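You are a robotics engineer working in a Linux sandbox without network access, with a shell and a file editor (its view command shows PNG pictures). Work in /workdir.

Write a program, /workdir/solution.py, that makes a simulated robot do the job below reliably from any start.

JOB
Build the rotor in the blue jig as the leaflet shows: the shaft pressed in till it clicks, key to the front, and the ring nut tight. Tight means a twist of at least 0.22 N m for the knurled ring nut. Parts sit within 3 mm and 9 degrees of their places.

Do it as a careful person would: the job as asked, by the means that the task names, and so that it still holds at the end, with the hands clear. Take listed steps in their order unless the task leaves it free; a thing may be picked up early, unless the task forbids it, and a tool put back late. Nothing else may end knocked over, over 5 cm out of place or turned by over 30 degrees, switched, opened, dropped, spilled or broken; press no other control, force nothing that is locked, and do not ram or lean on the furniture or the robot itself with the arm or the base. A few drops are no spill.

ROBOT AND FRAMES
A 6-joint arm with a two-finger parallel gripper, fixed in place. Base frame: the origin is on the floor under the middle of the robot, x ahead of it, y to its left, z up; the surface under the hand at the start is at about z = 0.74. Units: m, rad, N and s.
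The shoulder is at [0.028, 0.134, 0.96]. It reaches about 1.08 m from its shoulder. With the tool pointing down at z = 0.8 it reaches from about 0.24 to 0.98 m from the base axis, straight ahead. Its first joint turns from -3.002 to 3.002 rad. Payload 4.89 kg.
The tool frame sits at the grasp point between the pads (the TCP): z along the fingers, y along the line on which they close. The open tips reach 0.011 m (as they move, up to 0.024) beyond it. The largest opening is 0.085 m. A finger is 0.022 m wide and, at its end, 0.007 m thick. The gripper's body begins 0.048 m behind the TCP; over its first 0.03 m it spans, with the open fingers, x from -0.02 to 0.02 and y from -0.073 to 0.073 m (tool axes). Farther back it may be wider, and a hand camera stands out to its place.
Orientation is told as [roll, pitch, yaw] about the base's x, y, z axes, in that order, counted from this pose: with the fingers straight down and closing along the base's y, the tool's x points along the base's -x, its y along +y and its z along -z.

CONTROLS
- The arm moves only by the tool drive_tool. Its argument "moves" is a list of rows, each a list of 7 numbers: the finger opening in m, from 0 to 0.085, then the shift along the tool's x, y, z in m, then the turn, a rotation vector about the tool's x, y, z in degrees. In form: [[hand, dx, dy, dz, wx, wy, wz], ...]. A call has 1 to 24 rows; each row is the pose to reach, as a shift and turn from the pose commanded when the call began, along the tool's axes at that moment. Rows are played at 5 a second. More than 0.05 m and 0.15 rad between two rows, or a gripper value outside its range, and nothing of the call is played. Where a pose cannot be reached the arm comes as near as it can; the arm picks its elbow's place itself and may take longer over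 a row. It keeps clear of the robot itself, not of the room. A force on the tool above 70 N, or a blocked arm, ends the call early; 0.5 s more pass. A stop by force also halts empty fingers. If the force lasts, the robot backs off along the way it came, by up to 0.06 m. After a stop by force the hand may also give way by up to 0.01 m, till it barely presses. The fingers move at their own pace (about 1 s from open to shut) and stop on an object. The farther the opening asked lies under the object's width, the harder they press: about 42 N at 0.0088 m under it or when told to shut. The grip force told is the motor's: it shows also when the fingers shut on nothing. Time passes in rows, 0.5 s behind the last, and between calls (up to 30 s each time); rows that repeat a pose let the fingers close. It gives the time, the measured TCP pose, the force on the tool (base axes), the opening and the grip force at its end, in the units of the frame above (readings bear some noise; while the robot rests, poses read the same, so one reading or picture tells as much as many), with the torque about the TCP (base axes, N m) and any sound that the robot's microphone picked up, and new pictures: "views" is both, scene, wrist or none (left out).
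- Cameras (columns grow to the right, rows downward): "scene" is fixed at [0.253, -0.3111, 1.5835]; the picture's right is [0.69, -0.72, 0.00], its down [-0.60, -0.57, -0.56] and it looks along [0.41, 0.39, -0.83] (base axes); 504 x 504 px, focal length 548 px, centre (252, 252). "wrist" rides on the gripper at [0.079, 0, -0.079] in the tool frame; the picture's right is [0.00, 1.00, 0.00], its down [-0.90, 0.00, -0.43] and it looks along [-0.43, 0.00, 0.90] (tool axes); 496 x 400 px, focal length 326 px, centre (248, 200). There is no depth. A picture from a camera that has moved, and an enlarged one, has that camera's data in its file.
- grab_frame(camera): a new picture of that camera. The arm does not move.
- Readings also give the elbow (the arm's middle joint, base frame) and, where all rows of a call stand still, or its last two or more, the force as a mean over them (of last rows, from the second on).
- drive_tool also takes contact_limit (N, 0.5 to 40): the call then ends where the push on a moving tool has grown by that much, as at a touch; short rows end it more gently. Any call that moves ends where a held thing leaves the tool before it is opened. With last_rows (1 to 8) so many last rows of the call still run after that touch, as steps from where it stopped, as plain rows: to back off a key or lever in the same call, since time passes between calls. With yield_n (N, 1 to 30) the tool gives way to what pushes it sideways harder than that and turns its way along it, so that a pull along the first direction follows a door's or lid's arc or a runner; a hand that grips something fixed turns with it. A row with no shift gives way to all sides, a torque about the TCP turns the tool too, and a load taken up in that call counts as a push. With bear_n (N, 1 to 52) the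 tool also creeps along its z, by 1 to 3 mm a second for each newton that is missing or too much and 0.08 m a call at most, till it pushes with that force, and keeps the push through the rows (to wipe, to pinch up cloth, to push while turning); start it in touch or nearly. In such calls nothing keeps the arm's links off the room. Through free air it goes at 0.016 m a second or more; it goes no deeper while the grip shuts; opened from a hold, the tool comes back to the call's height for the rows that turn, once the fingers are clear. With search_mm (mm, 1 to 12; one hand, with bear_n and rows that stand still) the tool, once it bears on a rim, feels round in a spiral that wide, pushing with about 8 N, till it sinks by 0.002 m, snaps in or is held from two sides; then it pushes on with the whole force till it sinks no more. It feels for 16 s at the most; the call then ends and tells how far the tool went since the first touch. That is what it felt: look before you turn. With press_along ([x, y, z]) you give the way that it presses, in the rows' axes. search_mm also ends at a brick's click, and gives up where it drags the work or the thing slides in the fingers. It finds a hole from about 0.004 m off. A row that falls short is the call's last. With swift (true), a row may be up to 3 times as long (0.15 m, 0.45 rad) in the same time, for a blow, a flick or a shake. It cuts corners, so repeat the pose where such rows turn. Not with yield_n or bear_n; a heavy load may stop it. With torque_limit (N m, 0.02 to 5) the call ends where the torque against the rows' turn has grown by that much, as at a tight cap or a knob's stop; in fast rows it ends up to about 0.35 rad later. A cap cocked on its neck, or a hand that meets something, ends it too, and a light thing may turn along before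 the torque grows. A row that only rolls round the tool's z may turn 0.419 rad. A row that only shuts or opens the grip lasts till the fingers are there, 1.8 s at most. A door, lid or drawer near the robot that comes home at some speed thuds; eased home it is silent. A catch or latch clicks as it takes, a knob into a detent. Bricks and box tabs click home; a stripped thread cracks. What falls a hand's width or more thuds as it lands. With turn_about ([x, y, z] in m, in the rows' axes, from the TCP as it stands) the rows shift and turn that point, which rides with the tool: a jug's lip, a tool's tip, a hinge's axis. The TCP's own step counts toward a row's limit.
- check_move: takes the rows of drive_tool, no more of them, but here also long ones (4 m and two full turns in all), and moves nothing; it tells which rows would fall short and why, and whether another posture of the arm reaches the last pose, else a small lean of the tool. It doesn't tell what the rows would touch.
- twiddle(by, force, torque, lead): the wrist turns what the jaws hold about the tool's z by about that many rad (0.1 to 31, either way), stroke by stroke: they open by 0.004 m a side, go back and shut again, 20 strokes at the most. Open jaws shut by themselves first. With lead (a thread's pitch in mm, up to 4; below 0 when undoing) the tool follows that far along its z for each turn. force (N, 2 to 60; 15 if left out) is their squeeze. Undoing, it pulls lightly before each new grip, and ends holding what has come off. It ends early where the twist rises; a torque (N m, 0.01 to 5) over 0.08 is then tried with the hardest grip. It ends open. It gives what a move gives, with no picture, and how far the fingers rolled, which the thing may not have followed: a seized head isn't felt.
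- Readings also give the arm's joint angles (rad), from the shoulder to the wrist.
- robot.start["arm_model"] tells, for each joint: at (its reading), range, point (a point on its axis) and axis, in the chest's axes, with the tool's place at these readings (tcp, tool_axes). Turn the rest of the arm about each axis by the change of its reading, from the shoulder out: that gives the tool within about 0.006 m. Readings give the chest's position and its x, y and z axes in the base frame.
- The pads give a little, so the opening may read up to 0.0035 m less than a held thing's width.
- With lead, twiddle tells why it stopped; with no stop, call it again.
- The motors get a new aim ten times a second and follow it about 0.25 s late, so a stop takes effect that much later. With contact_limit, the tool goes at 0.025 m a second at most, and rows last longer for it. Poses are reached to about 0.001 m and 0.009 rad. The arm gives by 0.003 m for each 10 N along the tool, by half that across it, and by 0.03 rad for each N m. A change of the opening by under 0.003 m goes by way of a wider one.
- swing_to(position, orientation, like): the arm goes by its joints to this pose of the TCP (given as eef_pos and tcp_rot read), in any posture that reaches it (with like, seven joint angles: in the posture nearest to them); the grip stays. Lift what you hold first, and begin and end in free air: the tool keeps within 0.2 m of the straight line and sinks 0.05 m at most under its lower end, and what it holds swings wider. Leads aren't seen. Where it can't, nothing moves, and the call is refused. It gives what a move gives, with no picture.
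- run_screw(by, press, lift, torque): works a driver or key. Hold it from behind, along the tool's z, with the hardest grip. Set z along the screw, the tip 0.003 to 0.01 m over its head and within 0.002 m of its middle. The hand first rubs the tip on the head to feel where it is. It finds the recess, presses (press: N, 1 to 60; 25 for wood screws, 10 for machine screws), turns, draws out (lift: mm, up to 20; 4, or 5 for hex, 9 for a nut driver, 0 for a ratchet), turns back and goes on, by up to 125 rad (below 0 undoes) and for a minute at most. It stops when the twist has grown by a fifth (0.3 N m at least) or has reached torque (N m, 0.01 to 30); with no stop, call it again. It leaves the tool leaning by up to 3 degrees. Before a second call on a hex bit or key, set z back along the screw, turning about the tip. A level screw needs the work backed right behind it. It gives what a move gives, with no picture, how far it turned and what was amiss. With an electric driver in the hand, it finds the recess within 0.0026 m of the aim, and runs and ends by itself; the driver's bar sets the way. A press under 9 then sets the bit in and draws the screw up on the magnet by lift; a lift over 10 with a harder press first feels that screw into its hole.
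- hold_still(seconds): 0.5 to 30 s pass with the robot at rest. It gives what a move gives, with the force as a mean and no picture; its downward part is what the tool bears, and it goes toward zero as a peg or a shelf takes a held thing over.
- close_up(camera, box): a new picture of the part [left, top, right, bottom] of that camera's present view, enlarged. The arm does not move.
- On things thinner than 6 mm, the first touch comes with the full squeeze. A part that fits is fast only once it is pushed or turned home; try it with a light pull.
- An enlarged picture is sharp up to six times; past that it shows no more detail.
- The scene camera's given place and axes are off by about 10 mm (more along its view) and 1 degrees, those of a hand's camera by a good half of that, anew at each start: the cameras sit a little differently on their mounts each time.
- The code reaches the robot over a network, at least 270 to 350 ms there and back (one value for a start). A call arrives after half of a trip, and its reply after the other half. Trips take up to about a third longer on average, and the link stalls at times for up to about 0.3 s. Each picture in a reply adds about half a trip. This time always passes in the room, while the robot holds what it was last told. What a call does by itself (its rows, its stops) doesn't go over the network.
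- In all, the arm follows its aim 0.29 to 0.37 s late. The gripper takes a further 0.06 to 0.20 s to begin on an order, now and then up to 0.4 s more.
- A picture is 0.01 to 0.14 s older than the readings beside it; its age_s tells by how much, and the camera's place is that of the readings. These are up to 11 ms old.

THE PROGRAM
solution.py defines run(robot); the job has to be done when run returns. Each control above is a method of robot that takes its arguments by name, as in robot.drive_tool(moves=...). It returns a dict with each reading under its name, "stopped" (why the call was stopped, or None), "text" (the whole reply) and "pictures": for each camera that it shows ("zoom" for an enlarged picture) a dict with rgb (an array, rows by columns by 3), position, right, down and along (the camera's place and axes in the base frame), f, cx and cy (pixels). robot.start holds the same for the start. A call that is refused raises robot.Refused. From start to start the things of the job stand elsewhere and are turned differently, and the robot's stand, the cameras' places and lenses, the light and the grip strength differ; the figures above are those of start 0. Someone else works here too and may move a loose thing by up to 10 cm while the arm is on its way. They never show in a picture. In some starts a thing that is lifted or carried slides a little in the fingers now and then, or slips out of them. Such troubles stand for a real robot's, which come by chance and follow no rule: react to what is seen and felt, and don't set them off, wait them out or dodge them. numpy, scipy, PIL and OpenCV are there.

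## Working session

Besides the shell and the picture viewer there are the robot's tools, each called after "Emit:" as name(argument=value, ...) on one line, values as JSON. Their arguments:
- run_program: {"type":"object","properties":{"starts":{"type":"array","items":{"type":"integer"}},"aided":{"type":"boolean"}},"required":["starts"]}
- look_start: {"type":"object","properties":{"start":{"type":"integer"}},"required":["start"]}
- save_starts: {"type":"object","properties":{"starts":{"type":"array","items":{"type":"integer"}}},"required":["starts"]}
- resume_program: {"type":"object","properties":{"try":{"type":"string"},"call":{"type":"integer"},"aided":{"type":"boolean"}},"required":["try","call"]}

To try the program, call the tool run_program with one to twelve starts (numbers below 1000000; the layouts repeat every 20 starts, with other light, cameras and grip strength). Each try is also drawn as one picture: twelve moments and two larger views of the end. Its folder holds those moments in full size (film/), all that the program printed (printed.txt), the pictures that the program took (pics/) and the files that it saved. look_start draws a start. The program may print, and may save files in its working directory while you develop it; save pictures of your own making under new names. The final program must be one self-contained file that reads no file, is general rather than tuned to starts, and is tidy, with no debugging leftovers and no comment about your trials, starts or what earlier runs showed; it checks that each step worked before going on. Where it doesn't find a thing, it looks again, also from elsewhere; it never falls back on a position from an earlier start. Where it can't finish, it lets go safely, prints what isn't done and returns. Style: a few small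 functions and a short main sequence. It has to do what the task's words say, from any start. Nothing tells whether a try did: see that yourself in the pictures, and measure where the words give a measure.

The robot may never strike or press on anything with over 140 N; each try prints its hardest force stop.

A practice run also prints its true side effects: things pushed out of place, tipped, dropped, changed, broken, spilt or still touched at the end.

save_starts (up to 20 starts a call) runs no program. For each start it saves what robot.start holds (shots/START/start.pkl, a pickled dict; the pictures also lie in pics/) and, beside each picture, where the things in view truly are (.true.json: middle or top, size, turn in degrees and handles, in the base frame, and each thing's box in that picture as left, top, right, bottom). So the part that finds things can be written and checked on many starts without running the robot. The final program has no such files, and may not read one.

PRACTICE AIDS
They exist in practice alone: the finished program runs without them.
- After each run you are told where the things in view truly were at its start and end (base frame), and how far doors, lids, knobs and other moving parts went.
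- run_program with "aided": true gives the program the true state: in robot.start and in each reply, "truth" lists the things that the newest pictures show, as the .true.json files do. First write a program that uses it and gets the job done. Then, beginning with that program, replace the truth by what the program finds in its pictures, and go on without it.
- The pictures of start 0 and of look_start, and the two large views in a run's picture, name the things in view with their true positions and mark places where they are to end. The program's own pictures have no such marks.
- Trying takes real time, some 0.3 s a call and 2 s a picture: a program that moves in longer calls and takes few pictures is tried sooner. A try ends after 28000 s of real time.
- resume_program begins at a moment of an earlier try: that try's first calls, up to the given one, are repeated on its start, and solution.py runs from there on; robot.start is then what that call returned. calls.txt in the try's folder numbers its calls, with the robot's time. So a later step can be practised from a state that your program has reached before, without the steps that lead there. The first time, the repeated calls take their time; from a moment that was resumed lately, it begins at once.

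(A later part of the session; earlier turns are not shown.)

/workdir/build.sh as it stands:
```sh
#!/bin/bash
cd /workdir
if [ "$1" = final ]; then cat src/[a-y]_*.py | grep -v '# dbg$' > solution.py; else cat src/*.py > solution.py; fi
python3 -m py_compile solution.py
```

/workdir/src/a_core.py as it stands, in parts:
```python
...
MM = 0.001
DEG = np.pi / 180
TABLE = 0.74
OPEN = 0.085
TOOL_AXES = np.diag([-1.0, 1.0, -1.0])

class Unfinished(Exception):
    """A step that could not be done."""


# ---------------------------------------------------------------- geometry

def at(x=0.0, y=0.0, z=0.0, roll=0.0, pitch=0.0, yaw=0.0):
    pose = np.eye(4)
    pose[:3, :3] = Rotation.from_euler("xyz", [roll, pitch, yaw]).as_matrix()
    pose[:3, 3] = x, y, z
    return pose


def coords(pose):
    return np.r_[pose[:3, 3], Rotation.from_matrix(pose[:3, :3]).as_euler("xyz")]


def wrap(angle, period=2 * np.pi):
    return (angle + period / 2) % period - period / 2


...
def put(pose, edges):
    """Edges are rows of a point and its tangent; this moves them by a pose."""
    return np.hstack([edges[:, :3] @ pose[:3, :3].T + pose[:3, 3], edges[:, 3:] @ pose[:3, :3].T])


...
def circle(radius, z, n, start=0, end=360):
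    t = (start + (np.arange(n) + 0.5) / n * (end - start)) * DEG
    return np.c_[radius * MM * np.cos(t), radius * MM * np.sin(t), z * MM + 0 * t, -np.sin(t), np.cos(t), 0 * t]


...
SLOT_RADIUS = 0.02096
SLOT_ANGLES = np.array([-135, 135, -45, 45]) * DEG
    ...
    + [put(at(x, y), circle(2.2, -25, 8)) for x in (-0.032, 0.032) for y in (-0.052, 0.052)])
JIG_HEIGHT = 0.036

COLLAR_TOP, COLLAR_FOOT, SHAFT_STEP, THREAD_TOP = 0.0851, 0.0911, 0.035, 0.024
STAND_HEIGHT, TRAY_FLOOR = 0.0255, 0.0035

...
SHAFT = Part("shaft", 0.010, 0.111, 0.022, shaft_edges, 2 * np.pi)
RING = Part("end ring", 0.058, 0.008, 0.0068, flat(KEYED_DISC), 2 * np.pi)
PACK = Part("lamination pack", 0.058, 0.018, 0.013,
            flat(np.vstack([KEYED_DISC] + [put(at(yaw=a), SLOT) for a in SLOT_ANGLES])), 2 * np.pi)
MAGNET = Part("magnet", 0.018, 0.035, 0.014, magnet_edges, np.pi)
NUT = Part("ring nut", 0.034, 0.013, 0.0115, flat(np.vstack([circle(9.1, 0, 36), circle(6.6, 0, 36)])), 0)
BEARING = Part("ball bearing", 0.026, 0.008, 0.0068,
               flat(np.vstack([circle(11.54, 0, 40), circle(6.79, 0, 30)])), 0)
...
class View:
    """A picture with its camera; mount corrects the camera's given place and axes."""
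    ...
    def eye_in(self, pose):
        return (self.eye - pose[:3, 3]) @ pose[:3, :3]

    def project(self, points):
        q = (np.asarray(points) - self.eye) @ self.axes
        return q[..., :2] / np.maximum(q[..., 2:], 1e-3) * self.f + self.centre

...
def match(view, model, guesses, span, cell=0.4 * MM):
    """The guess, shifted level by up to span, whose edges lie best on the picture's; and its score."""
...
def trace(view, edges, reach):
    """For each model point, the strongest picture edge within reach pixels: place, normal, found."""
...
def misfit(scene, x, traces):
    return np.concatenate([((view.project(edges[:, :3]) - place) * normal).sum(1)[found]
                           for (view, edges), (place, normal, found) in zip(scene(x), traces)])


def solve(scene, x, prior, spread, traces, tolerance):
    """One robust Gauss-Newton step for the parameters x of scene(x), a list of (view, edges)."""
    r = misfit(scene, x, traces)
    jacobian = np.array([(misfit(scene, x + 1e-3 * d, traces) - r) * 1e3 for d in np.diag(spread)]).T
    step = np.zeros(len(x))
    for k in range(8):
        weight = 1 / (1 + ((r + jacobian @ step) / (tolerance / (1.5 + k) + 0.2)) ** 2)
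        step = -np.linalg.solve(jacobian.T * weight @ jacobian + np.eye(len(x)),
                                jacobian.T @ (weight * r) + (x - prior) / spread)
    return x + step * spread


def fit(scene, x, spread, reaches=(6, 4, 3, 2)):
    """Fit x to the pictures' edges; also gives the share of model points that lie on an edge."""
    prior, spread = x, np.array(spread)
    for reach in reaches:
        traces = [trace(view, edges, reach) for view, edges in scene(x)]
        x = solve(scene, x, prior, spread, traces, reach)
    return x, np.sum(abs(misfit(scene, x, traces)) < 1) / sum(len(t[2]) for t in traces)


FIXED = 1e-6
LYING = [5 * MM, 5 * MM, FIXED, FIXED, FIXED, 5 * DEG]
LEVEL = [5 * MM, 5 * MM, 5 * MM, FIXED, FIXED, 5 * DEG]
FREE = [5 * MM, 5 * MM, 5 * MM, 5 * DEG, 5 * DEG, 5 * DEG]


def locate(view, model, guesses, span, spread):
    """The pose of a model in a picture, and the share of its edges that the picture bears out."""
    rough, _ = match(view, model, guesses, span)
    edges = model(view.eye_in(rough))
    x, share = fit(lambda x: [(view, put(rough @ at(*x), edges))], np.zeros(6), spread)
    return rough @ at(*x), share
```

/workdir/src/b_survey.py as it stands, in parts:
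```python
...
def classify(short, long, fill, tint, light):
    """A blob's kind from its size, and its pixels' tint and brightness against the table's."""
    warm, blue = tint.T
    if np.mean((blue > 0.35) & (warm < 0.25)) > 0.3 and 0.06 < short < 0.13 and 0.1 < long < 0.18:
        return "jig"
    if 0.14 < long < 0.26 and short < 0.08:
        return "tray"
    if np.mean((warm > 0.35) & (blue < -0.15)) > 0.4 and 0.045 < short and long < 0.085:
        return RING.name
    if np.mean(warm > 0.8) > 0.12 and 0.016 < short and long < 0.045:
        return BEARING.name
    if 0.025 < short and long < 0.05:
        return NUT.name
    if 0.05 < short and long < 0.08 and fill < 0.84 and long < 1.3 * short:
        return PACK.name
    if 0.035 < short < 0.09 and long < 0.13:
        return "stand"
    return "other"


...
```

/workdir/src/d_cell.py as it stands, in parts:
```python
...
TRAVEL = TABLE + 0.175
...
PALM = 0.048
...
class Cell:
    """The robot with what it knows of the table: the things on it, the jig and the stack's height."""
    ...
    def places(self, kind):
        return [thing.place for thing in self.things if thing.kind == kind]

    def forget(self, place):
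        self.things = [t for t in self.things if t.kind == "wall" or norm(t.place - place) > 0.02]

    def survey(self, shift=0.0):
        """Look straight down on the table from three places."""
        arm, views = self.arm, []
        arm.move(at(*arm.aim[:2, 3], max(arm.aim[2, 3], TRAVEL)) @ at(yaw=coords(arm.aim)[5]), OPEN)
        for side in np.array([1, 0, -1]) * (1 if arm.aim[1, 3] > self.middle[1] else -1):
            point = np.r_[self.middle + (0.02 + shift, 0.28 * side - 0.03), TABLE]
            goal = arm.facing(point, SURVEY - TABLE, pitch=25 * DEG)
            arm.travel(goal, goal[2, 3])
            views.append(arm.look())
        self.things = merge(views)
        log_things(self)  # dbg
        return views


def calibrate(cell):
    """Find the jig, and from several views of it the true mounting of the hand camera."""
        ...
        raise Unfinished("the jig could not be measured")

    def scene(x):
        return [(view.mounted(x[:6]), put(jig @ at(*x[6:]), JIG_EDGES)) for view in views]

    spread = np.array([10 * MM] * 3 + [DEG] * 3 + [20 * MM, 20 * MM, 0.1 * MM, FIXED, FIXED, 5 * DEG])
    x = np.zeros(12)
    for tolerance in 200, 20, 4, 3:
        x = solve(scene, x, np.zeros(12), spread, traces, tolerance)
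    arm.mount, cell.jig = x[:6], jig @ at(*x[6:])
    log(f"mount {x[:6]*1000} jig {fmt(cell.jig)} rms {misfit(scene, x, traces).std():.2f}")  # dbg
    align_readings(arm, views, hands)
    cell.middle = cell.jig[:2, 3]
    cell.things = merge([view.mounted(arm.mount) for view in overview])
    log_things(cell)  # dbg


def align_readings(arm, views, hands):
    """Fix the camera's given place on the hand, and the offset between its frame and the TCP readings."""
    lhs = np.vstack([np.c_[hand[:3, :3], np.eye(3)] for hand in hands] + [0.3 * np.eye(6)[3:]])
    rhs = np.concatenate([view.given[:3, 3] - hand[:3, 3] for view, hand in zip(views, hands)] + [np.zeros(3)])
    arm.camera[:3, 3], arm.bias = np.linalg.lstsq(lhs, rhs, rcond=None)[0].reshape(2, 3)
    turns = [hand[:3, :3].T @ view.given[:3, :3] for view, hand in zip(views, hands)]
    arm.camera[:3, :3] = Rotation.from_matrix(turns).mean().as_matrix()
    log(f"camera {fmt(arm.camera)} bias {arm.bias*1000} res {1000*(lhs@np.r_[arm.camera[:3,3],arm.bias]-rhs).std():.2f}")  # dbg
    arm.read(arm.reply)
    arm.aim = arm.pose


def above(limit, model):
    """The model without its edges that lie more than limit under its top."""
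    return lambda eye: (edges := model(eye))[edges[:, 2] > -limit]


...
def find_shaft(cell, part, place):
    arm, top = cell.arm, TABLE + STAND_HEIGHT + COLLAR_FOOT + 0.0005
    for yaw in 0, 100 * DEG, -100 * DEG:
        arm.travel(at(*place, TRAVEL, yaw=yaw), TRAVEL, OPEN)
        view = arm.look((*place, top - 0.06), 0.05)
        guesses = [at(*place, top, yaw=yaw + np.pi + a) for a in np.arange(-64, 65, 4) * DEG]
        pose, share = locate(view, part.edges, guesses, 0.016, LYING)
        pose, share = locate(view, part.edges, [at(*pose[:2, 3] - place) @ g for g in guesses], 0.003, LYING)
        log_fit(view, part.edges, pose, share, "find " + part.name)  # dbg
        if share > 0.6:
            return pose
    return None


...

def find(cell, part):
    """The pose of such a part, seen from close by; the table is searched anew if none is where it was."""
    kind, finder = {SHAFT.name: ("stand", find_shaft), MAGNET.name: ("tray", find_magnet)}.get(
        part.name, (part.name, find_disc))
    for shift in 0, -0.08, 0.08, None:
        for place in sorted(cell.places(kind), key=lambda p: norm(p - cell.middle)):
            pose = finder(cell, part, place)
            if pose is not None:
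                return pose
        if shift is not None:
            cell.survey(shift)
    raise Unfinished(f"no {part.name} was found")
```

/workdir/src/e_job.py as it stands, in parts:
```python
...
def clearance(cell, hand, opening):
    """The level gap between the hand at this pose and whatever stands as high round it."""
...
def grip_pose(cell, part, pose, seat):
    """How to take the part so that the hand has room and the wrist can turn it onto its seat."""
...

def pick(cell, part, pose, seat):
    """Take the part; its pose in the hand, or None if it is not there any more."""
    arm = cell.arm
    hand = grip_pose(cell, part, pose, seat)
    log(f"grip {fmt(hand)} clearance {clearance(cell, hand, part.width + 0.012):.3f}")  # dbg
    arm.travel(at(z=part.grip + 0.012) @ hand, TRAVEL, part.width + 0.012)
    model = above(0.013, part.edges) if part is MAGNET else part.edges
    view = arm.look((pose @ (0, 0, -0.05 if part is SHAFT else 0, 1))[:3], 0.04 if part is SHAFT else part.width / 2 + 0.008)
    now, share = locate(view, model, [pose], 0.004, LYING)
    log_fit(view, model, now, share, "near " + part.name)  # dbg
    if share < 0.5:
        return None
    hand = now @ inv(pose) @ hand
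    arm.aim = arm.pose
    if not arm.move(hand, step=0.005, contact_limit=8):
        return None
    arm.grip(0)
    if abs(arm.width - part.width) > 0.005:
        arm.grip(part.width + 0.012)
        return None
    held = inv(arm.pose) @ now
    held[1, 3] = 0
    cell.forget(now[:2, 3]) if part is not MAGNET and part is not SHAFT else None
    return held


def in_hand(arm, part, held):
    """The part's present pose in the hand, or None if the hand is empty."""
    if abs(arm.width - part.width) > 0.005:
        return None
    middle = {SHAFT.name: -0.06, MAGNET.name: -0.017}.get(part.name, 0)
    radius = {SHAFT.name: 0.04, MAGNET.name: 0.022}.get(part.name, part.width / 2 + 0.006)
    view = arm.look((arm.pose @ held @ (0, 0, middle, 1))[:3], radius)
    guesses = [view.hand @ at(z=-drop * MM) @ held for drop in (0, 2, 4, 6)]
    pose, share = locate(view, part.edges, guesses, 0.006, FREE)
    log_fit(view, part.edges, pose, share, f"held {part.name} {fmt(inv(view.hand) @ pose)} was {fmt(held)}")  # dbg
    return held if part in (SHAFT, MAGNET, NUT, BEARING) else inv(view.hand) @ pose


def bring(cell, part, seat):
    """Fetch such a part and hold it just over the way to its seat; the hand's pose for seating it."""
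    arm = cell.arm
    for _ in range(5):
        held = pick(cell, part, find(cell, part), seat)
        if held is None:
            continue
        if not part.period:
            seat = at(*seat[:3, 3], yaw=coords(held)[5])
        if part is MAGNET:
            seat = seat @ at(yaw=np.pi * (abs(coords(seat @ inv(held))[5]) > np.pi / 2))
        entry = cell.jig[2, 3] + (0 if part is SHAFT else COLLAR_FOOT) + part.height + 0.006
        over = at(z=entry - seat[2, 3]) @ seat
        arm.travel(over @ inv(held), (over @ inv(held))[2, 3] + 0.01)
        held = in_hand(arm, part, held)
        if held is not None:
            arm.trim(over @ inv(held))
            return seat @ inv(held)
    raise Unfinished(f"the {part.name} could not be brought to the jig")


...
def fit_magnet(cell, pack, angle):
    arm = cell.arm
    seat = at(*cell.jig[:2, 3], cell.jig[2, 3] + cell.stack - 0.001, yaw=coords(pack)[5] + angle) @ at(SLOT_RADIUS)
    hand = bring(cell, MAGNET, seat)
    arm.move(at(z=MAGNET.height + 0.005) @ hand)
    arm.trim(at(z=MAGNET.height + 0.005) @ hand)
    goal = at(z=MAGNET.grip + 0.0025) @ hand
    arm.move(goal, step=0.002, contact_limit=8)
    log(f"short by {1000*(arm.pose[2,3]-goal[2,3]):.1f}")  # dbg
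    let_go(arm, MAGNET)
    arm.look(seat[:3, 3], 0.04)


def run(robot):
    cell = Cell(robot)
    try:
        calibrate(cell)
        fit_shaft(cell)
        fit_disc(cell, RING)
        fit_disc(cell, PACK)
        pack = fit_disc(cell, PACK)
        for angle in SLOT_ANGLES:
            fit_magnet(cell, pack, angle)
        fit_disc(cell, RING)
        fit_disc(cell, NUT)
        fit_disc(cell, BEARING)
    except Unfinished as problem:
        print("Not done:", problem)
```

View /workdir/v/a.png

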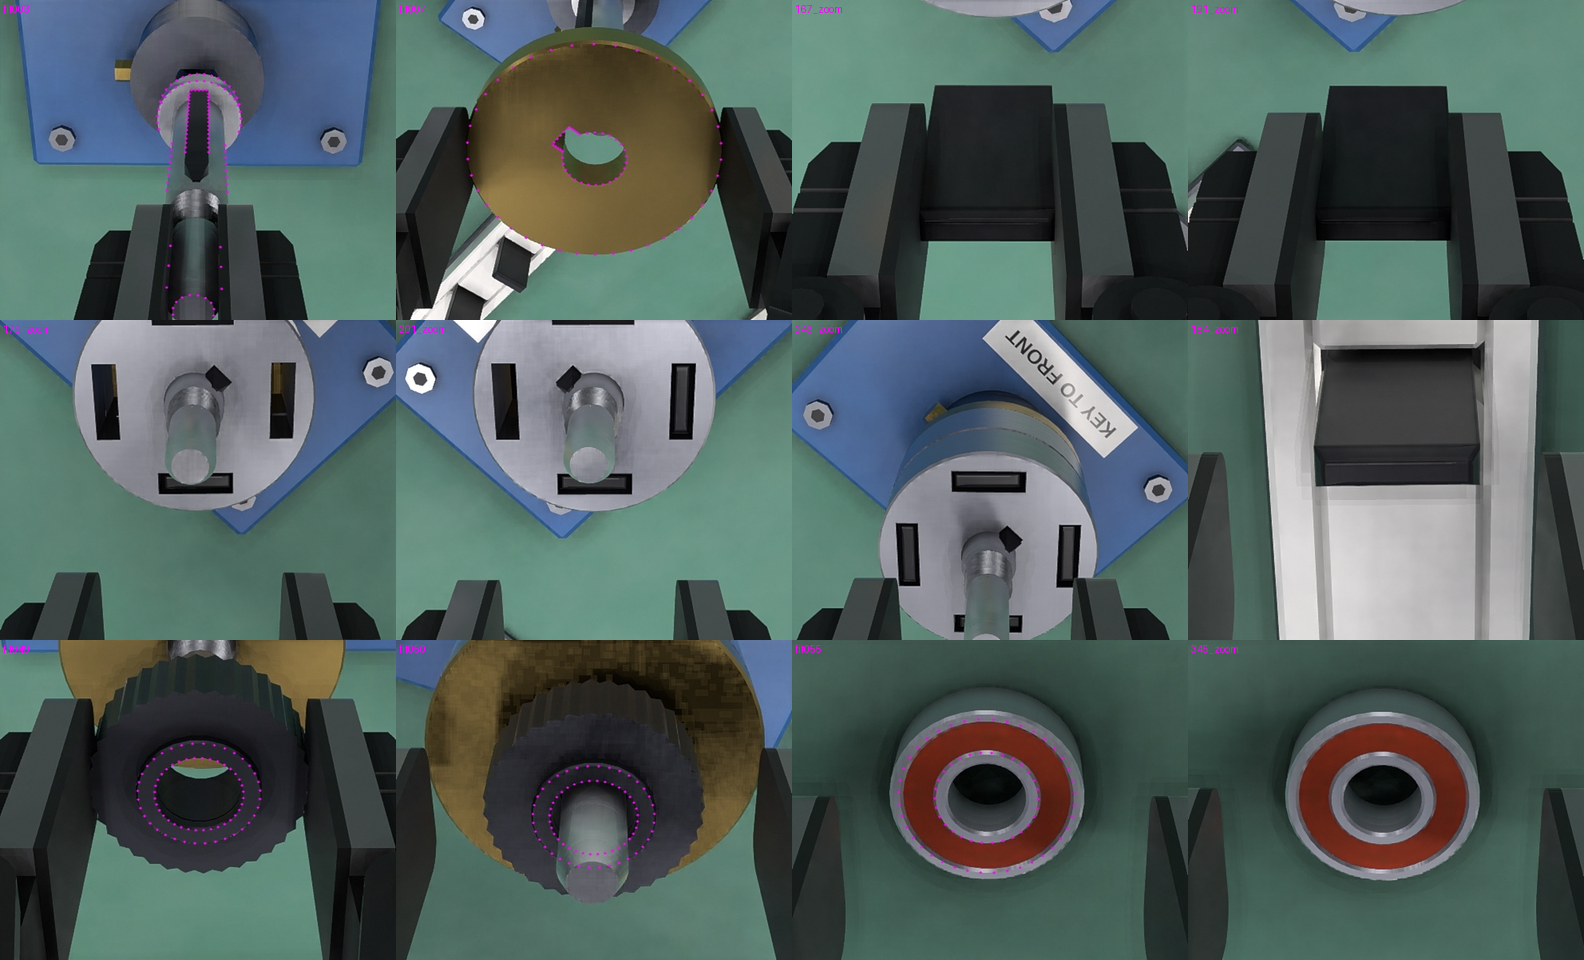

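```bash
cd /workdir && cp -r src src_v1 && python3 - <<'EOF'
import re
p='src/a_core.py'; s=open(p).read()
s=s.replace('''class Unfinished(Exception):
    """A step that could not be done."""
''','''class Unfinished(Exception):
    """A step that could not be done."""


class Slipped(Exception):
    """The held part has left the fingers."""
''')
s=s.replace("JIG_HEIGHT = 0.036","JIG_HEIGHT = 0.038")
s=s.replace("STAND_HEIGHT, TRAY_FLOOR = 0.0255, 0.0035","STAND_HEIGHT, TRAY_FLOOR = 0.0265, 0.004")
a=s.index("def fit(scene"); b=s.index("FIXED = 1e-6")
s=s[:a]+s[b:]
a=s.index("FIXED = 1e-6")
s=s[:a]+'''FIXED = 1e-6
LYING = np.array([5 * MM, 5 * MM, FIXED, FIXED, FIXED, 5 * DEG])
LEVEL = np.array([5 * MM, 5 * MM, 5 * MM, FIXED, FIXED, 5 * DEG])
FREE = np.array([5 * MM, 5 * MM, 5 * MM, 5 * DEG, 5 * DEG, 5 * DEG])
HELD = np.array([5 * MM, 0.1 * MM, 5 * MM, 0.05 * DEG, 5 * DEG, 0.05 * DEG])


def locate(view, model, guesses, span, spread):
    """The pose of a model in a picture, and the share of its edges that the picture bears out.

    spread says how far it may shift and turn from the best guess, in level axes with y to the picture's right.
    """
    rough, _ = match(view, model, guesses, span)
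    edges = model(view.eye_in(rough))
    axes = at(*rough[:3, 3], yaw=np.arctan2(-view.axes[0, 0], view.axes[1, 0]))
    scale = max(1, 0.2 * MM * view.f / norm(view.eye - rough[:3, 3]))

    def scene(x):
        return [(view, put(axes @ at(*x) @ inv(axes) @ rough, edges))]

    x = np.zeros(6)
    for reach in np.round(np.array([6, 4, 3, 2]) * scale):
        traces = [trace(*scene(x)[0], reach)]
        x = solve(scene, x, spread, traces, reach)
    return axes @ at(*x) @ inv(axes) @ rough, np.sum(abs(misfit(scene, x, traces)) < scale) / len(edges)
'''
s=s.replace("def solve(scene, x, prior, spread, traces, tolerance):","def solve(scene, x, spread, traces, tolerance):").replace("(x - prior) / spread","x / spread")
open(p,'w').write(s)

p='src/b_survey.py'; s=open(p).read()
s=s.replace("if np.mean((warm > 0.35) & (blue < -0.15)) > 0.4 and","if np.mean(blue < -0.08) > 0.4 and")
open(p,'w').write(s)
EOF
cat > src/c_arm.py <<'EOF'


# ---------------------------------------------------------------- the arm

def tip_depth(opening):
    """How far the finger tips reach beyond the TCP at an opening."""
    return 0.057 * np.sqrt(1 - (opening / 0.114 - 0.103) ** 2) - 0.0328


def raised(pose, height):
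    return at(z=max(height - pose[2, 3], 0)) @ pose


class Arm:
    """Drives the hand to absolute poses and takes pictures with the calibrated hand camera."""

    def __init__(self, robot):
        self.robot = robot
        self.opening = OPEN
        self.mount = np.zeros(6)
        self.bias = np.zeros(3)
        self.read(robot.start)
        self.camera = inv(self.pose) @ View(robot.start["pictures"]["wrist"]).given

    def read(self, reply):
        self.reply = reply
        self.pose = self.aim = at(*(reply["eef_pos"] + self.bias), *reply["tcp_rot"])
        self.width = reply["grip_width"]
        self.stopped = reply["stopped"] or ""
        log_reply(self)  # dbg

    def path(self, goals, step):
        """Poses in small steps through the goals; the yaw goes the way that unwinds the wrist."""
        joints, start, poses = self.reply["joint angles"], coords(self.aim), []
        start[5] = joints[0] - joints[-1] + wrap(start[5] - joints[0] + joints[-1])
        for goal in map(coords, goals):
            n = int(max(norm((goal - start)[:3]) / step, norm((goal - start)[3:]) / 0.13)) + 1
            poses += [at(*c) for c in np.linspace(start, goal, n + 1)[bool(not poses):]]
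            start = goal
        return poses

    def move(self, *goals, opening=None, step=0.045, rest=0, **guard):
        """Go straight from goal to goal; False if the move was stopped or fell short."""
        self.opening = self.opening if opening is None else float(np.clip(opening, 0, OPEN))
        poses = self.path(goals, step) + [goals[-1]] * rest
        for leg in np.array_split(poses, (len(poses) + 23) // 24):
            rows = [TOOL_AXES @ np.c_[m[:3, 3], Rotation.from_matrix(m[:3, :3]).as_rotvec(degrees=True)]
                    for m in inv(self.aim) @ leg]
            self.read(self.robot.drive_tool(moves=[[self.opening, *row.T.ravel().tolist()] for row in rows], **guard))
            if "left the tool" in self.stopped:
                raise Slipped
            miss = coords(inv(leg[-1]) @ self.pose)
            if self.stopped or norm(miss[:3]) > 0.015 or "bear_n" in guard:
                return False
            if norm(miss[:3]) < 0.002 and norm(miss[3:]) < 1.5 * DEG:
                self.aim = leg[-1] @ at(*miss / 2)
        return True

    def grip(self, opening):
        self.move(self.aim, opening=opening, rest=1)

    def trim(self, goal, tip):
        """Make up for the arm's small errors till a point, given in the hand's frame, is where goal has it."""
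        for _ in range(4):
            miss = (goal - self.pose) @ np.r_[tip, 1]
            turn = wrap(coords(goal)[5] - coords(self.pose)[5])
            if norm(miss[:2]) < 0.45 * MM and abs(turn) < 0.7 * DEG:
                return
            self.move(at(*0.7 * miss[:2]) @ self.aim @ at(yaw=turn * (abs(turn) > 0.5 * DEG)))

    def travel(self, goal, height, opening=None):
        """Go to goal by way of a level at least at that height."""
        if self.aim[2, 3] < height - 0.002 and opening not in (None, self.opening):
            self.move(raised(self.aim, height))
        return self.move(raised(self.aim, height), raised(goal, height), goal, opening=opening)

    def look(self, point=None, radius=None):
        """A picture from the hand camera, enlarged to that radius round point if one is given."""
        if point is None:
            reply = self.robot.grab_frame(camera="wrist")
        else:
            whole = self.robot.start["pictures"]["wrist"]
            size = np.array(whole["rgb"].shape[1::-1])
            q = inv(self.pose @ self.camera @ at(*self.mount)) @ np.r_[point, 1]
            half = size / 2 * np.clip(whole["f"] * radius / q[2] / (size[1] / 2), 1 / 6, 0.95)
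            middle = np.clip(q[:2] / q[2] * whole["f"] + (whole["cx"], whole["cy"]), half, size - half)
            box = np.r_[middle - half, middle + half].round().astype(int).tolist()
            reply = self.robot.close_up(camera="wrist", box=box)
        view = View(reply["pictures"]["wrist" if point is None else "zoom"], self.mount)
        view.hand = view.given @ inv(self.camera)
        log_view(self, view, reply)  # dbg
        return view

    def facing(self, point, distance, yaw=0.0, pitch=0.0, aside=(0, 0)):
        """The hand's pose from which the camera sees point at that distance, aside of the picture's middle."""
        turn = at(pitch=pitch, yaw=yaw)
        seen = turn @ self.camera @ np.r_[distance * np.r_[aside, 1], 1]
        return at(*(point - seen[:3])) @ turn
EOF
python3 - <<'EOF'
p='/workdir/src/d_cell.py'; s=open(p).read()
s=s.replace('''        arm.move(at(*arm.aim[:2, 3], max(arm.aim[2, 3], TRAVEL)) @ at(yaw=coords(arm.aim)[5]), OPEN)
''','')
s=s.replace("arm.travel(goal, goal[2, 3])\n            views","arm.travel(goal, goal[2, 3], OPEN)\n            views")
s=s.replace("solve(scene, x, np.zeros(12), spread, traces, tolerance)","solve(scene, x, spread, traces, tolerance)")
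s=s.replace("[0.3 * np.eye(6)[3:]]","[np.diag([0, 0, 0, 0.3, 0.3, 100])[3:]]")
s=s.replace('''    arm.read(arm.reply)
    arm.aim = arm.pose
''','''    arm.read(arm.reply)
''')
s=s.replace("top = cell.arm, TABLE + STAND_HEIGHT + COLLAR_FOOT + 0.0005","top = cell.arm, TABLE + STAND_HEIGHT + COLLAR_FOOT")
s=s.replace('''        arm.travel(at(*place, TRAVEL, yaw=yaw), TRAVEL, OPEN)''','''        arm.travel(at(*place, TRAVEL, yaw=yaw), TRAVEL, OPEN)''')
a=s.index("def find(cell, part):")
s=s[:a]+'''def find(cell, part):
    """The pose of such a part, seen from close by; the table is searched anew if none is where it was."""
    kind, finder = {SHAFT.name: ("stand", find_shaft), MAGNET.name: ("tray", find_magnet)}.get(
        part.name, (part.name, find_disc))
    for shift in None, 0, -0.08, 0.08:
        if shift is not None:
            cell.survey(shift)
        others = [t.place for t in cell.things if t.kind not in (kind, "wall", "jig", "tray")]
        for place in sorted(cell.places(kind), key=lambda p: norm(p - cell.middle)) + (others if shift else []):
            pose = finder(cell, part, place)
            if pose is not None:
                return pose
    raise Unfinished(f"no {part.name} was found")
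'''
open(p,'w').write(s)

p='/workdir/src/e_job.py'; s=open(p).read()
a=s.index("def pick(cell")
s=s[:a]+'''def pick(cell, part, pose, seat):
    """Take the part; its pose in the hand, or None if it is not there any more."""
    arm = cell.arm
    hand = grip_pose(cell, part, pose, seat)
    log(f"grip {fmt(hand)} clearance {clearance(cell, hand, part.width + 0.012):.3f}")  # dbg
    arm.travel(at(z=part.grip + 0.012) @ hand, TRAVEL, part.width + 0.012)
    model = above(0.013, part.edges) if part is MAGNET else part.edges
    view = arm.look((pose @ (0, 0, -0.05 if part is SHAFT else 0, 1))[:3], 0.04 if part is SHAFT else part.width / 2 + 0.008)
    now, share = locate(view, model, [pose], 0.004, LYING)
    log_fit(view, model, now, share, "near " + part.name)  # dbg
    log_fit(view, model, *locate(view, model, [now], 0.001, LEVEL), "level " + part.name, save=False)  # dbg
    if share < 0.5:
        return None
    hand = now @ inv(pose) @ hand
    if not arm.move(hand, step=0.005, contact_limit=8):
        return None
    arm.grip(0)
    if abs(arm.width - part.width) > 0.005:
        arm.grip(part.width + 0.012)
        return None
    held = inv(arm.pose) @ now
    held[1, 3] = 0
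    if part not in (SHAFT, MAGNET):
        cell.forget(now[:2, 3])
    return held


def in_hand(arm, part, held):
    """The part's present pose in the hand."""
    if abs(arm.width - part.width) > 0.005:
        raise Slipped
    middle = {SHAFT.name: -0.06, MAGNET.name: -0.017}.get(part.name, 0)
    radius = {SHAFT.name: 0.04, MAGNET.name: 0.022}.get(part.name, part.width / 2 + 0.006)
    view = arm.look((arm.pose @ held @ (0, 0, middle, 1))[:3], radius)
    guesses = [view.hand @ at(z=-drop * MM) @ held for drop in (0, 2, 4, 6)]
    spread = HELD if part is MAGNET else FREE
    pose, share = locate(view, part.edges, guesses, 0 if part is MAGNET else 0.006, spread)
    log_fit(view, part.edges, pose, share, f"held {part.name} {fmt(inv(view.hand) @ pose)} was {fmt(held)}")  # dbg
    return held if part in (MAGNET, NUT) or share < 0.5 else inv(view.hand) @ pose


def over(cell, part, seat):
    """The part's pose over its seat, clear of the shaft."""
    return raised(seat, cell.jig[2, 3] + (0 if part is SHAFT else COLLAR_FOOT) + part.height + 0.006)


def lower(cell, part, seat, held):
    """Feed the held part onto its seat as far as the hand can go; False if it stays caught on the way."""
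    arm, mouth = cell.arm, over(cell, part, seat)
    if part is MAGNET:
        mouth, seat = at(z=MAGNET.height + 0.006) @ seat, at(z=MAGNET.grip + 0.004) @ seat
    for attempt in range(3):
        held = in_hand(arm, part, held)
        arm.move(over(cell, part, seat) @ inv(held), mouth @ inv(held))
        arm.trim(mouth @ inv(held), (held @ (0, 0, -part.height, 1))[:3])
        goal = raised(seat @ inv(held), cell.jig[2, 3] + COLLAR_FOOT - PALM + 0.004)
        slack = {SHAFT.name: 0.008, NUT.name: 0.018}.get(part.name, 0.003)
        arm.move(at(z=-0.002) @ goal, step=0.003, contact_limit=10)
        log(f"short by {1000*(arm.pose[2,3]-goal[2,3]):.1f}")  # dbg
        if attempt and arm.pose[2, 3] - goal[2, 3] > slack:
            arm.move(arm.aim, rest=2, bear_n=15, search_mm=4)
            log(f"searched, short by {1000*(arm.pose[2,3]-goal[2,3]):.1f}", arm.reply["text"])  # dbg
        if arm.pose[2, 3] - goal[2, 3] < slack:
            return True
        arm.move(raised(arm.aim, (over(cell, part, seat) @ inv(held))[2, 3]))
    return False


def bring(cell, part, pose, seat):
    """Pick the part up and feed it onto its seat; False if it was not there to be picked."""
    arm = cell.arm
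    held = pick(cell, part, pose, seat)
    if held is None:
        return False
    if not part.period:
        seat = at(*seat[:3, 3], yaw=coords(held)[5])
    if part is MAGNET:
        seat = seat @ at(yaw=np.pi * (abs(coords(seat @ inv(held))[5]) > np.pi / 2))
    hand = over(cell, part, seat) @ inv(held)
    arm.travel(hand, hand[2, 3] + 0.01)
    if not lower(cell, part, seat, held):
        raise Unfinished(f"the {part.name} would not go on")
    return True


# ---------------------------------------------------------------- the steps

def let_go(arm, part):
    arm.grip(part.width + 0.012)
    arm.move(raised(arm.aim, TRAVEL))


def press_home(arm):
    """Push harder by steps till the click is heard."""
    for _ in range(3):
        if arm.reply.get("heard"):
            return
        arm.move(at(z=-0.008) @ arm.aim, step=0.002, contact_limit=14)


def tighten(arm):
    for _ in range(6):
        arm.read(arm.robot.twiddle(by=31, force=15, torque=0.35, lead=1.75))
        if arm.stopped:
            return


def seated(cell, part, seat):
    """Where the part sits on the way to its seat, or None."""
    view = cell.arm.look((seat @ (0, 0, -0.05 if part is SHAFT else 0, 1))[:3], 0.04)
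    pose, share = locate(view, part.edges, [seat], 0.002, LEVEL)
    log_fit(view, part.edges, pose, share, f"seated {part.name} " + fmt(inv(seat) @ pose))  # dbg
    return pose


def fit(cell, part, seat):
    arm = cell.arm
    for _ in range(6):
        try:
            if not bring(cell, part, find(cell, part), seat):
                continue
        except Slipped:
            log("SLIPPED", part.name)  # dbg
            arm.move(raised(arm.aim, TRAVEL), opening=OPEN)
            cell.survey()
            continue
        if part is SHAFT:
            press_home(arm)
        if part is NUT:
            tighten(arm)
        let_go(arm, part)
        return seated(cell, part, seat)
    raise Unfinished(f"the {part.name} could not be brought to the jig")


def stack(cell, part):
    pose = fit(cell, part, cell.jig @ at(z=cell.stack + part.height))
    cell.stack += part.height
    return pose


def run(robot):
    cell = Cell(robot)
    try:
        calibrate(cell)
        fit(cell, SHAFT, cell.jig @ at(z=COLLAR_FOOT))
        cell.stack = COLLAR_FOOT - COLLAR_TOP
        stack(cell, RING)
        stack(cell, PACK)
        pack = stack(cell, PACK)
        top = at(*cell.jig[:2, 3], cell.jig[2, 3] + cell.stack - 0.001, yaw=coords(pack)[5])
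        for angle in SLOT_ANGLES:
            fit(cell, MAGNET, top @ at(yaw=angle) @ at(SLOT_RADIUS))
        stack(cell, RING)
        stack(cell, NUT)
        stack(cell, BEARING)
    except Unfinished as problem:
        print("Not done:", problem)
EOF
cat > src/z_dbg.py <<'EOF'


np.set_printoptions(precision=2, suppress=True, linewidth=200)
DBG = {"n": 0, "blobs": True, "truth": [], "file": open("log.txt", "w")}
def log(*text): print(*text, file=DBG["file"], flush=True)
def fmt(p): return str(np.round(coords(p) / np.r_[[MM] * 3, [DEG] * 3], 1).tolist())
def log_reply(arm):
    r = arm.reply
    known = ("t", "eef_pos", "tcp_rot", "force", "moment", "grip_width", "grasp_force", "joint angles", "elbow", "chest position", "chest axes", "text", "pictures", "truth", "arm_model", "stopped", "joints allow a turn about the tool's z of", "mean force")
    extra = {k: v for k, v in r.items() if k not in known and not k.startswith("stopped")}
    log(f"   t={r['t']} {fmt(arm.pose)} F{r['force']} M{r['moment']} w={1000*r['grip_width']:.1f} g={r['grasp_force']}", (r["stopped"] or "")[:90], extra or "")
def log_view(arm, view, reply):
    DBG["truth"] = reply.get("truth") or []
    if isinstance(DBG["truth"], dict): DBG["truth"] = DBG["truth"].get("things", [])
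def log_blob(kind, place, size, fill, tint, light):
    if DBG["blobs"]: log("blob", kind, (place * 1000).round(), (size * 1000).round(), round(fill, 2), np.median(tint, axis=0), np.percentile(light, [10, 50, 90]))
def log_things(cell):
    log("things", [(t.kind, (t.place * 1000).round().astype(int).tolist()) for t in cell.things if t.kind != "wall"])
def log_fit(view, model, pose, share, name, save=True):
    DBG["n"] += save
    true = ""
    try:
        near = [t for t in DBG["truth"] if "centre" in t and any(w in name and w in t["name"] for w in ("shaft", "end ring", "pack", "magnet", "nut", "bearing"))]
        if near:
            t = min(near, key=lambda t: norm(np.array(t["centre"]) - pose[:3, 3]))
            true = f" TRUE {(np.array(t['centre']) * 1000).round(1).tolist()} top {t['foot_top_z'][1] * 1000:.0f} yaw {t['yaw']} tilt {t['tilt']}"
    except Exception as e:
        true = repr(e)
    log(f"fit{DBG['n']:03d} {name}: {fmt(pose)} share {share:.2f}{true}")
    if not save: return
    im = view.rgb.clip(0, 255).astype(np.uint8).copy()
    for u in view.project(put(pose, model(view.eye_in(pose)))[:, :3]):
        cv2.circle(im, tuple(np.round(np.clip(u, -1e4, 1e4) * 8).astype(int).tolist()), 8, (255, 0, 255), -1, cv2.LINE_AA, 3)
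    cv2.imwrite(f"fit{DBG['n']:03d}.jpg", im[..., ::-1])
EOF
python3 - <<'EOF'
p='/workdir/src/e_job.py'; s=open(p).read()
s=s.replace("    if part not in (SHAFT, MAGNET):\n","    if part not in (SHAFT, MAGNET):\n")
open(p,'w').write(s)
EOF
./build.sh; grep -n "part in (\|part not in" solution.py
```

```text
653:    return held if part in (SHAFT, MAGNET, NUT, BEARING) else inv(view.hand) @ pose  File "<stdin>", line 32
    s=s[:a]+'''def pick(cell, part, pose, seat):
            ^
SyntaxError: unterminated triple-quoted string literal (detected at line 189)
```

```bash
cd /workdir && python3 - <<'EOF'
p='/workdir/src/d_cell.py'; s=open(p).read()
s=s.replace('''        arm.move(at(*arm.aim[:2, 3], max(arm.aim[2, 3], TRAVEL)) @ at(yaw=coords(arm.aim)[5]), OPEN)
''','')
s=s.replace("arm.travel(goal, goal[2, 3])\n            views","arm.travel(goal, goal[2, 3], OPEN)\n            views")
s=s.replace("solve(scene, x, np.zeros(12), spread, traces, tolerance)","solve(scene, x, spread, traces, tolerance)")
s=s.replace("[0.3 * np.eye(6)[3:]]","[np.diag([0, 0, 0, 0.3, 0.3, 100])[3:]]")
s=s.replace('''    arm.read(arm.reply)
    arm.aim = arm.pose
''','''    arm.read(arm.reply)
''')
s=s.replace("top = cell.arm, TABLE + STAND_HEIGHT + COLLAR_FOOT + 0.0005","top = cell.arm, TABLE + STAND_HEIGHT + COLLAR_FOOT")
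a=s.index("def find(cell, part):")
s=s[:a]+'''def find(cell, part):
    """The pose of such a part, seen from close by; the table is searched anew if none is where it was."""
    kind, finder = {SHAFT.name: ("stand", find_shaft), MAGNET.name: ("tray", find_magnet)}.get(
        part.name, (part.name, find_disc))
    for shift in None, 0, -0.08, 0.08:
        if shift is not None:
            cell.survey(shift)
        others = [t.place for t in cell.things if t.kind not in (kind, "wall", "jig", "tray")]
        for place in sorted(cell.places(kind), key=lambda p: norm(p - cell.middle)) + (others if shift else []):
            pose = finder(cell, part, place)
            if pose is not None:
                return pose
    raise Unfinished(f"no {part.name} was found")
'''
open(p,'w').write(s)
p='/workdir/src/e_job.py'; s=open(p).read()
open(p,'w').write(s[:s.index("def pick(cell")])
EOF
cat >> src/e_job.py <<'EOF'
def pick(cell, part, pose, seat):
    """Take the part; its pose in the hand, or None if it is not there any more."""
    arm = cell.arm
    hand = grip_pose(cell, part, pose, seat)
    log(f"grip {fmt(hand)} clearance {clearance(cell, hand, part.width + 0.012):.3f}")  # dbg
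    arm.travel(at(z=part.grip + 0.012) @ hand, TRAVEL, part.width + 0.012)
    model = above(0.013, part.edges) if part is MAGNET else part.edges
    view = arm.look((pose @ (0, 0, -0.05 if part is SHAFT else 0, 1))[:3], 0.04 if part is SHAFT else part.width / 2 + 0.008)
    now, share = locate(view, model, [pose], 0.004, LYING)
    log_fit(view, model, now, share, "near " + part.name)  # dbg
    log_fit(view, model, *locate(view, model, [now], 0.001, LEVEL), "level " + part.name, save=False)  # dbg
    if share < 0.5:
        return None
    hand = now @ inv(pose) @ hand
    if not arm.move(hand, step=0.005, contact_limit=8):
        return None
    arm.grip(0)
    if abs(arm.width - part.width) > 0.005:
        arm.grip(part.width + 0.012)
        return None
    held = inv(arm.pose) @ now
    held[1, 3] = 0
    if part not in (SHAFT, MAGNET):
        cell.forget(now[:2, 3])
    return held


def in_hand(arm, part, held):
    """The part's present pose in the hand."""
    if abs(arm.width - part.width) > 0.005:
        raise Slipped
    middle = {SHAFT.name: -0.06, MAGNET.name: -0.017}.get(part.name, 0)
    radius = {SHAFT.name: 0.04, MAGNET.name: 0.022}.get(part.name, part.width / 2 + 0.006)
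    view = arm.look((arm.pose @ held @ (0, 0, middle, 1))[:3], radius)
    guesses = [view.hand @ at(z=-drop * MM) @ held for drop in (0, 2, 4, 6)]
    spread = HELD if part is MAGNET else FREE
    pose, share = locate(view, part.edges, guesses, 0 if part is MAGNET else 0.006, spread)
    log_fit(view, part.edges, pose, share, f"held {part.name} {fmt(inv(view.hand) @ pose)} was {fmt(held)}")  # dbg
    return held if part in (MAGNET, NUT) or share < 0.5 else inv(view.hand) @ pose


def over(cell, part, seat):
    """The part's pose over its seat, clear of the shaft."""
    return raised(seat, cell.jig[2, 3] + (0 if part is SHAFT else COLLAR_FOOT) + part.height + 0.006)


def lower(cell, part, seat, held):
    """Feed the held part onto its seat as far as the hand can go; False if it stays caught on the way."""
    arm, mouth = cell.arm, over(cell, part, seat)
    if part is MAGNET:
        mouth, seat = at(z=MAGNET.height + 0.006) @ seat, at(z=MAGNET.grip + 0.006) @ seat
    for attempt in range(3):
        held = in_hand(arm, part, held)
        arm.move(over(cell, part, seat) @ inv(held), mouth @ inv(held))
        arm.trim(mouth @ inv(held), (held @ (0, 0, -part.height, 1))[:3])
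        goal = raised(seat @ inv(held), cell.jig[2, 3] + COLLAR_FOOT - PALM + 0.005)
        slack = {SHAFT.name: 0.008, NUT.name: 0.018}.get(part.name, 0.003)
        arm.move(at(z=goal[2, 3] - 0.002 - arm.aim[2, 3]) @ arm.aim, step=0.003, contact_limit=10)
        log(f"short by {1000*(arm.pose[2,3]-goal[2,3]):.1f}")  # dbg
        if attempt and arm.pose[2, 3] - goal[2, 3] > slack:
            arm.move(arm.aim, rest=2, bear_n=15, search_mm=4)
            log(f"searched, short by {1000*(arm.pose[2,3]-goal[2,3]):.1f}", arm.reply["text"])  # dbg
        if arm.pose[2, 3] - goal[2, 3] < slack:
            return True
        arm.move(raised(arm.aim, (over(cell, part, seat) @ inv(held))[2, 3]))
    return False


def bring(cell, part, pose, seat):
    """Pick the part up and feed it onto its seat; False if it was not there to be picked."""
    arm = cell.arm
    held = pick(cell, part, pose, seat)
    if held is None:
        return False
    if not part.period:
        seat = at(*seat[:3, 3], yaw=coords(held)[5])
    if part is MAGNET:
        seat = seat @ at(yaw=np.pi * (abs(coords(seat @ inv(held))[5]) > np.pi / 2))
    hand = over(cell, part, seat) @ inv(held)
    arm.travel(hand, hand[2, 3] + 0.01)
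    if not lower(cell, part, seat, held):
        raise Unfinished(f"the {part.name} would not go on")
    return True


# ---------------------------------------------------------------- the steps

def let_go(arm, part):
    arm.grip(part.width + 0.012)
    arm.move(raised(arm.aim, TRAVEL))


def press_home(arm):
    """Push harder by steps till the click is heard."""
    for _ in range(3):
        if arm.reply.get("heard"):
            return
        arm.move(at(z=-0.008) @ arm.aim, step=0.002, contact_limit=14)


def tighten(arm):
    for _ in range(6):
        arm.read(arm.robot.twiddle(by=31, force=15, torque=0.35, lead=1.75))
        if arm.stopped:
            return


def seated(cell, part, seat):
    """Where the part sits on the way to its seat, or None."""
    view = cell.arm.look((seat @ (0, 0, -0.05 if part is SHAFT else 0, 1))[:3], 0.04)
    pose, share = locate(view, part.edges, [seat], 0.002, LEVEL)
    log_fit(view, part.edges, pose, share, f"seated {part.name} " + fmt(inv(seat) @ pose))  # dbg
    return pose


def fit(cell, part, seat):
    arm = cell.arm
    for _ in range(6):
        try:
            if not bring(cell, part, find(cell, part), seat):
                continue
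        except Slipped:
            log("SLIPPED", part.name)  # dbg
            arm.move(raised(arm.aim, TRAVEL), opening=OPEN)
            cell.survey()
            continue
        if part is SHAFT:
            press_home(arm)
        if part is NUT:
            tighten(arm)
        let_go(arm, part)
        return seated(cell, part, seat)
    raise Unfinished(f"the {part.name} could not be brought to the jig")


def stack(cell, part):
    pose = fit(cell, part, cell.jig @ at(z=cell.stack + part.height))
    cell.stack += part.height
    return pose


def run(robot):
    cell = Cell(robot)
    try:
        calibrate(cell)
        fit(cell, SHAFT, cell.jig @ at(z=COLLAR_FOOT))
        cell.stack = COLLAR_FOOT - COLLAR_TOP
        stack(cell, RING)
        stack(cell, PACK)
        pack = stack(cell, PACK)
        top = at(*cell.jig[:2, 3], cell.jig[2, 3] + cell.stack - 0.001, yaw=coords(pack)[5])
        for angle in SLOT_ANGLES:
            fit(cell, MAGNET, top @ at(yaw=angle) @ at(SLOT_RADIUS))
        stack(cell, RING)
        stack(cell, NUT)
        stack(cell, BEARING)
    except Unfinished as problem:
        print("Not done:", problem)
EOF
cat src/z_dbg.py | head -8; ./build.sh; python3 -m pyflakes solution.py 2>/dev/null | head; grep -n "def path" -A10 solution.py
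```

```text
np.set_printoptions(precision=2, suppress=True, linewidth=200)
DBG = {"n": 0, "blobs": True, "truth": [], "file": open("log.txt", "w")}
def log(*text): print(*text, file=DBG["file"], flush=True)
def fmt(p): return str(np.round(coords(p) / np.r_[[MM] * 3, [DEG] * 3], 1).tolist())
def log_reply(arm):
    r = arm.reply
359:    def path(self, goals, step):
360-        """Poses in small steps through the goals; the yaw goes the way that unwinds the wrist."""
361-        joints, start, poses = self.reply["joint angles"], coords(self.aim), []
362-        start[5] = joints[0] - joints[-1] + wrap(start[5] - joints[0] + joints[-1])
363-        for goal in map(coords, goals):
364-            n = int(max(norm((goal - start)[:3]) / step, norm((goal - start)[3:]) / 0.13)) + 1
365-            poses += [at(*c) for c in np.linspace(start, goal, n + 1)[bool(not poses):]]
366-            start = goal
367-        return poses
368-
369-    def move(self, *goals, opening=None, step=0.045, rest=0, **guard):
```

Emit:
run_program(starts=[1,2,3,4], aided=true)

```text
start 1: the program ran to its end; ended at 587 s after 207 calls; force stops 0; side effects: none; picture: runs/008_start1/film.png
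truly, at the start (base frame, m): end ring middle [0.549, -0.047, 0.744], turned -9.0 degrees; lamination pack middle [0.655, 0.229, 0.749], turned -118.0 degrees; lamination pack middle [0.799, -0.042, 0.749], turned 71.0 degrees; end ring middle [0.645, -0.228, 0.744], turned -120.0 degrees; magnet block middle [0.74, -0.208, 0.761], turned -90.0 degrees; magnet block middle [0.74, -0.253, 0.761], turned -90.0 degrees; magnet block middle [0.74, -0.298, 0.761], turned -90.0 degrees; magnet block middle [0.74, -0.343, 0.761], turned -90.0 degrees; ball bearing middle [0.589, -0.407, 0.744], turned 72.0 degrees; rotor shaft middle [0.76, 0.11, 0.803], turned -50.0 degrees; knurled ring nut middle [0.522, -0.271, 0.746], turned 108.0 degrees
truly, at the end (base frame, m): end ring middle [0.68, -0.06, 0.788], turned -87.0 degrees; lamination pack middle [0.68, -0.06, 0.819], turned -90.0 degrees; lamination pack middle [0.68, -0.06, 0.801], turned -90.0 degrees; end ring middle [0.68, -0.06, 0.832], turned -90.0 degrees; ball bearing middle [0.68, -0.06, 0.853], turned 72.0 degrees; rotor shaft middle [0.68, -0.06, 0.814], turned -90.0 degrees; knurled ring nut middle [0.68, -0.06, 0.843], turned 91.0 degrees; leaflet middle [0.975, -0.129, 0.873], turned -94.0 degrees

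start 2: the program ran to its end; ended at 646 s after 240 calls; force stops 0; side effects: none; picture: runs/008_start2/film.png
truly, at the start (base frame, m): end ring middle [0.547, 0.029, 0.744], turned -58.0 degrees; lamination pack middle [0.55, 0.17, 0.749], turned 149.0 degrees; lamination pack middle [0.454, -0.126, 0.749], turned -142.0 degrees; end ring middle [0.513, -0.227, 0.744], turned -87.0 degrees; magnet block middle [0.64, -0.258, 0.761], turned -90.0 degrees; magnet block middle [0.64, -0.303, 0.761], turned -90.0 degrees; magnet block middle [0.64, -0.348, 0.761], turned -90.0 degrees; magnet block middle [0.64, -0.393, 0.761], turned -90.0 degrees; ball bearing middle [0.741, -0.428, 0.744], turned -106.0 degrees; rotor shaft middle [0.66, 0.06, 0.803], turned -50.0 degrees; knurled ring nut middle [0.537, -0.297, 0.746], turned 120.0 degrees
truly, at the end (base frame, m): end ring middle [0.58, -0.11, 0.832], turned -91.0 degrees; lamination pack middle [0.58, -0.11, 0.819], turned -92.0 degrees; lamination pack middle [0.58, -0.11, 0.801], turned -91.0 degrees; end ring middle [0.58, -0.11, 0.788], turned -92.0 degrees; ball bearing middle [0.58, -0.11, 0.853], turned -107.0 degrees; rotor shaft middle [0.58, -0.11, 0.814], turned -92.0 degrees; knurled ring nut middle [0.58, -0.11, 0.843], turned 107.0 degrees; leaflet middle [0.846, -0.075, 0.873], turned -98.0 degrees

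start 3: the program ran to its end; ended at 666 s after 238 calls; force stops 0; side effects: rotor bearing is still touched; picture: runs/008_start3/film.png
truly, at the start (base frame, m): end ring middle [0.563, 0.144, 0.744], turned 166.0 degrees; lamination pack middle [0.419, -0.014, 0.749], turned 24.0 degrees; lamination pack middle [0.438, 0.242, 0.749], turned 130.0 degrees; end ring middle [0.5, -0.108, 0.744], turned 18.0 degrees; magnet block middle [0.64, -0.158, 0.761], turned -90.0 degrees; magnet block middle [0.64, -0.203, 0.761], turned -90.0 degrees; magnet block middle [0.64, -0.248, 0.761], turned -90.0 degrees; magnet block middle [0.64, -0.293, 0.761], turned -90.0 degrees; ball bearing middle [0.413, -0.292, 0.744], turned -22.0 degrees; rotor shaft middle [0.66, 0.16, 0.803], turned -50.0 degrees; knurled ring nut middle [0.447, -0.208, 0.746], turned 92.0 degrees
truly, at the end (base frame, m): end ring middle [0.58, -0.01, 0.788], turned -89.0 degrees; lamination pack middle [0.58, -0.01, 0.801], turned -91.0 degrees; lamination pack middle [0.58, -0.01, 0.819], turned -90.0 degrees; end ring middle [0.58, -0.01, 0.832], turned -91.0 degrees; ball bearing middle [0.584, -0.01, 0.887], turned -26.0 degrees; rotor shaft middle [0.58, -0.01, 0.814], turned -90.0 degrees; knurled ring nut middle [0.58, -0.01, 0.843], turned 77.0 degrees; leaflet middle [0.81, -0.118, 0.873], turned -78.0 degrees
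Not done: the ball bearing would not go on

start 4: the program ran to its end; ended at 544 s after 200 calls; force stops 0; side effects: none; picture: runs/008_start4/film.png
truly, at the start (base frame, m): end ring middle [0.613, 0.094, 0.744], turned 87.0 degrees; lamination pack middle [0.786, -0.018, 0.749], turned 116.0 degrees; lamination pack middle [0.66, 0.243, 0.749], turned 176.0 degrees; end ring middle [0.579, -0.175, 0.744], turned -95.0 degrees; magnet block middle [0.74, -0.207, 0.761], turned -90.0 degrees; magnet block middle [0.74, -0.252, 0.761], turned -90.0 degrees; magnet block middle [0.74, -0.297, 0.761], turned -90.0 degrees; magnet block middle [0.74, -0.342, 0.761], turned -90.0 degrees; ball bearing middle [0.8, -0.389, 0.744], turned -156.0 degrees; rotor shaft middle [0.76, 0.11, 0.803], turned -50.0 degrees; knurled ring nut middle [0.641, -0.348, 0.746], turned 46.0 degrees
truly, at the end (base frame, m): end ring middle [0.68, -0.06, 0.832], turned -90.0 degrees; lamination pack middle [0.68, -0.06, 0.801], turned -90.0 degrees; lamination pack middle [0.68, -0.06, 0.819], turned -90.0 degrees; end ring middle [0.68, -0.06, 0.788], turned -91.0 degrees; ball bearing middle [0.68, -0.059, 0.853], turned -156.0 degrees; rotor shaft middle [0.68, -0.06, 0.814], turned -90.0 degrees; knurled ring nut middle [0.68, -0.06, 0.843], turned 35.0 degrees; leaflet middle [1.008, -0.071, 0.873], turned -88.0 degrees
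```

```bash
ls /workdir/runs
```

```text
002_start0
003_start0
004_start0
005_start0
006_start0
007_start0
008_start1
008_start2
008_start3
008_start4
```

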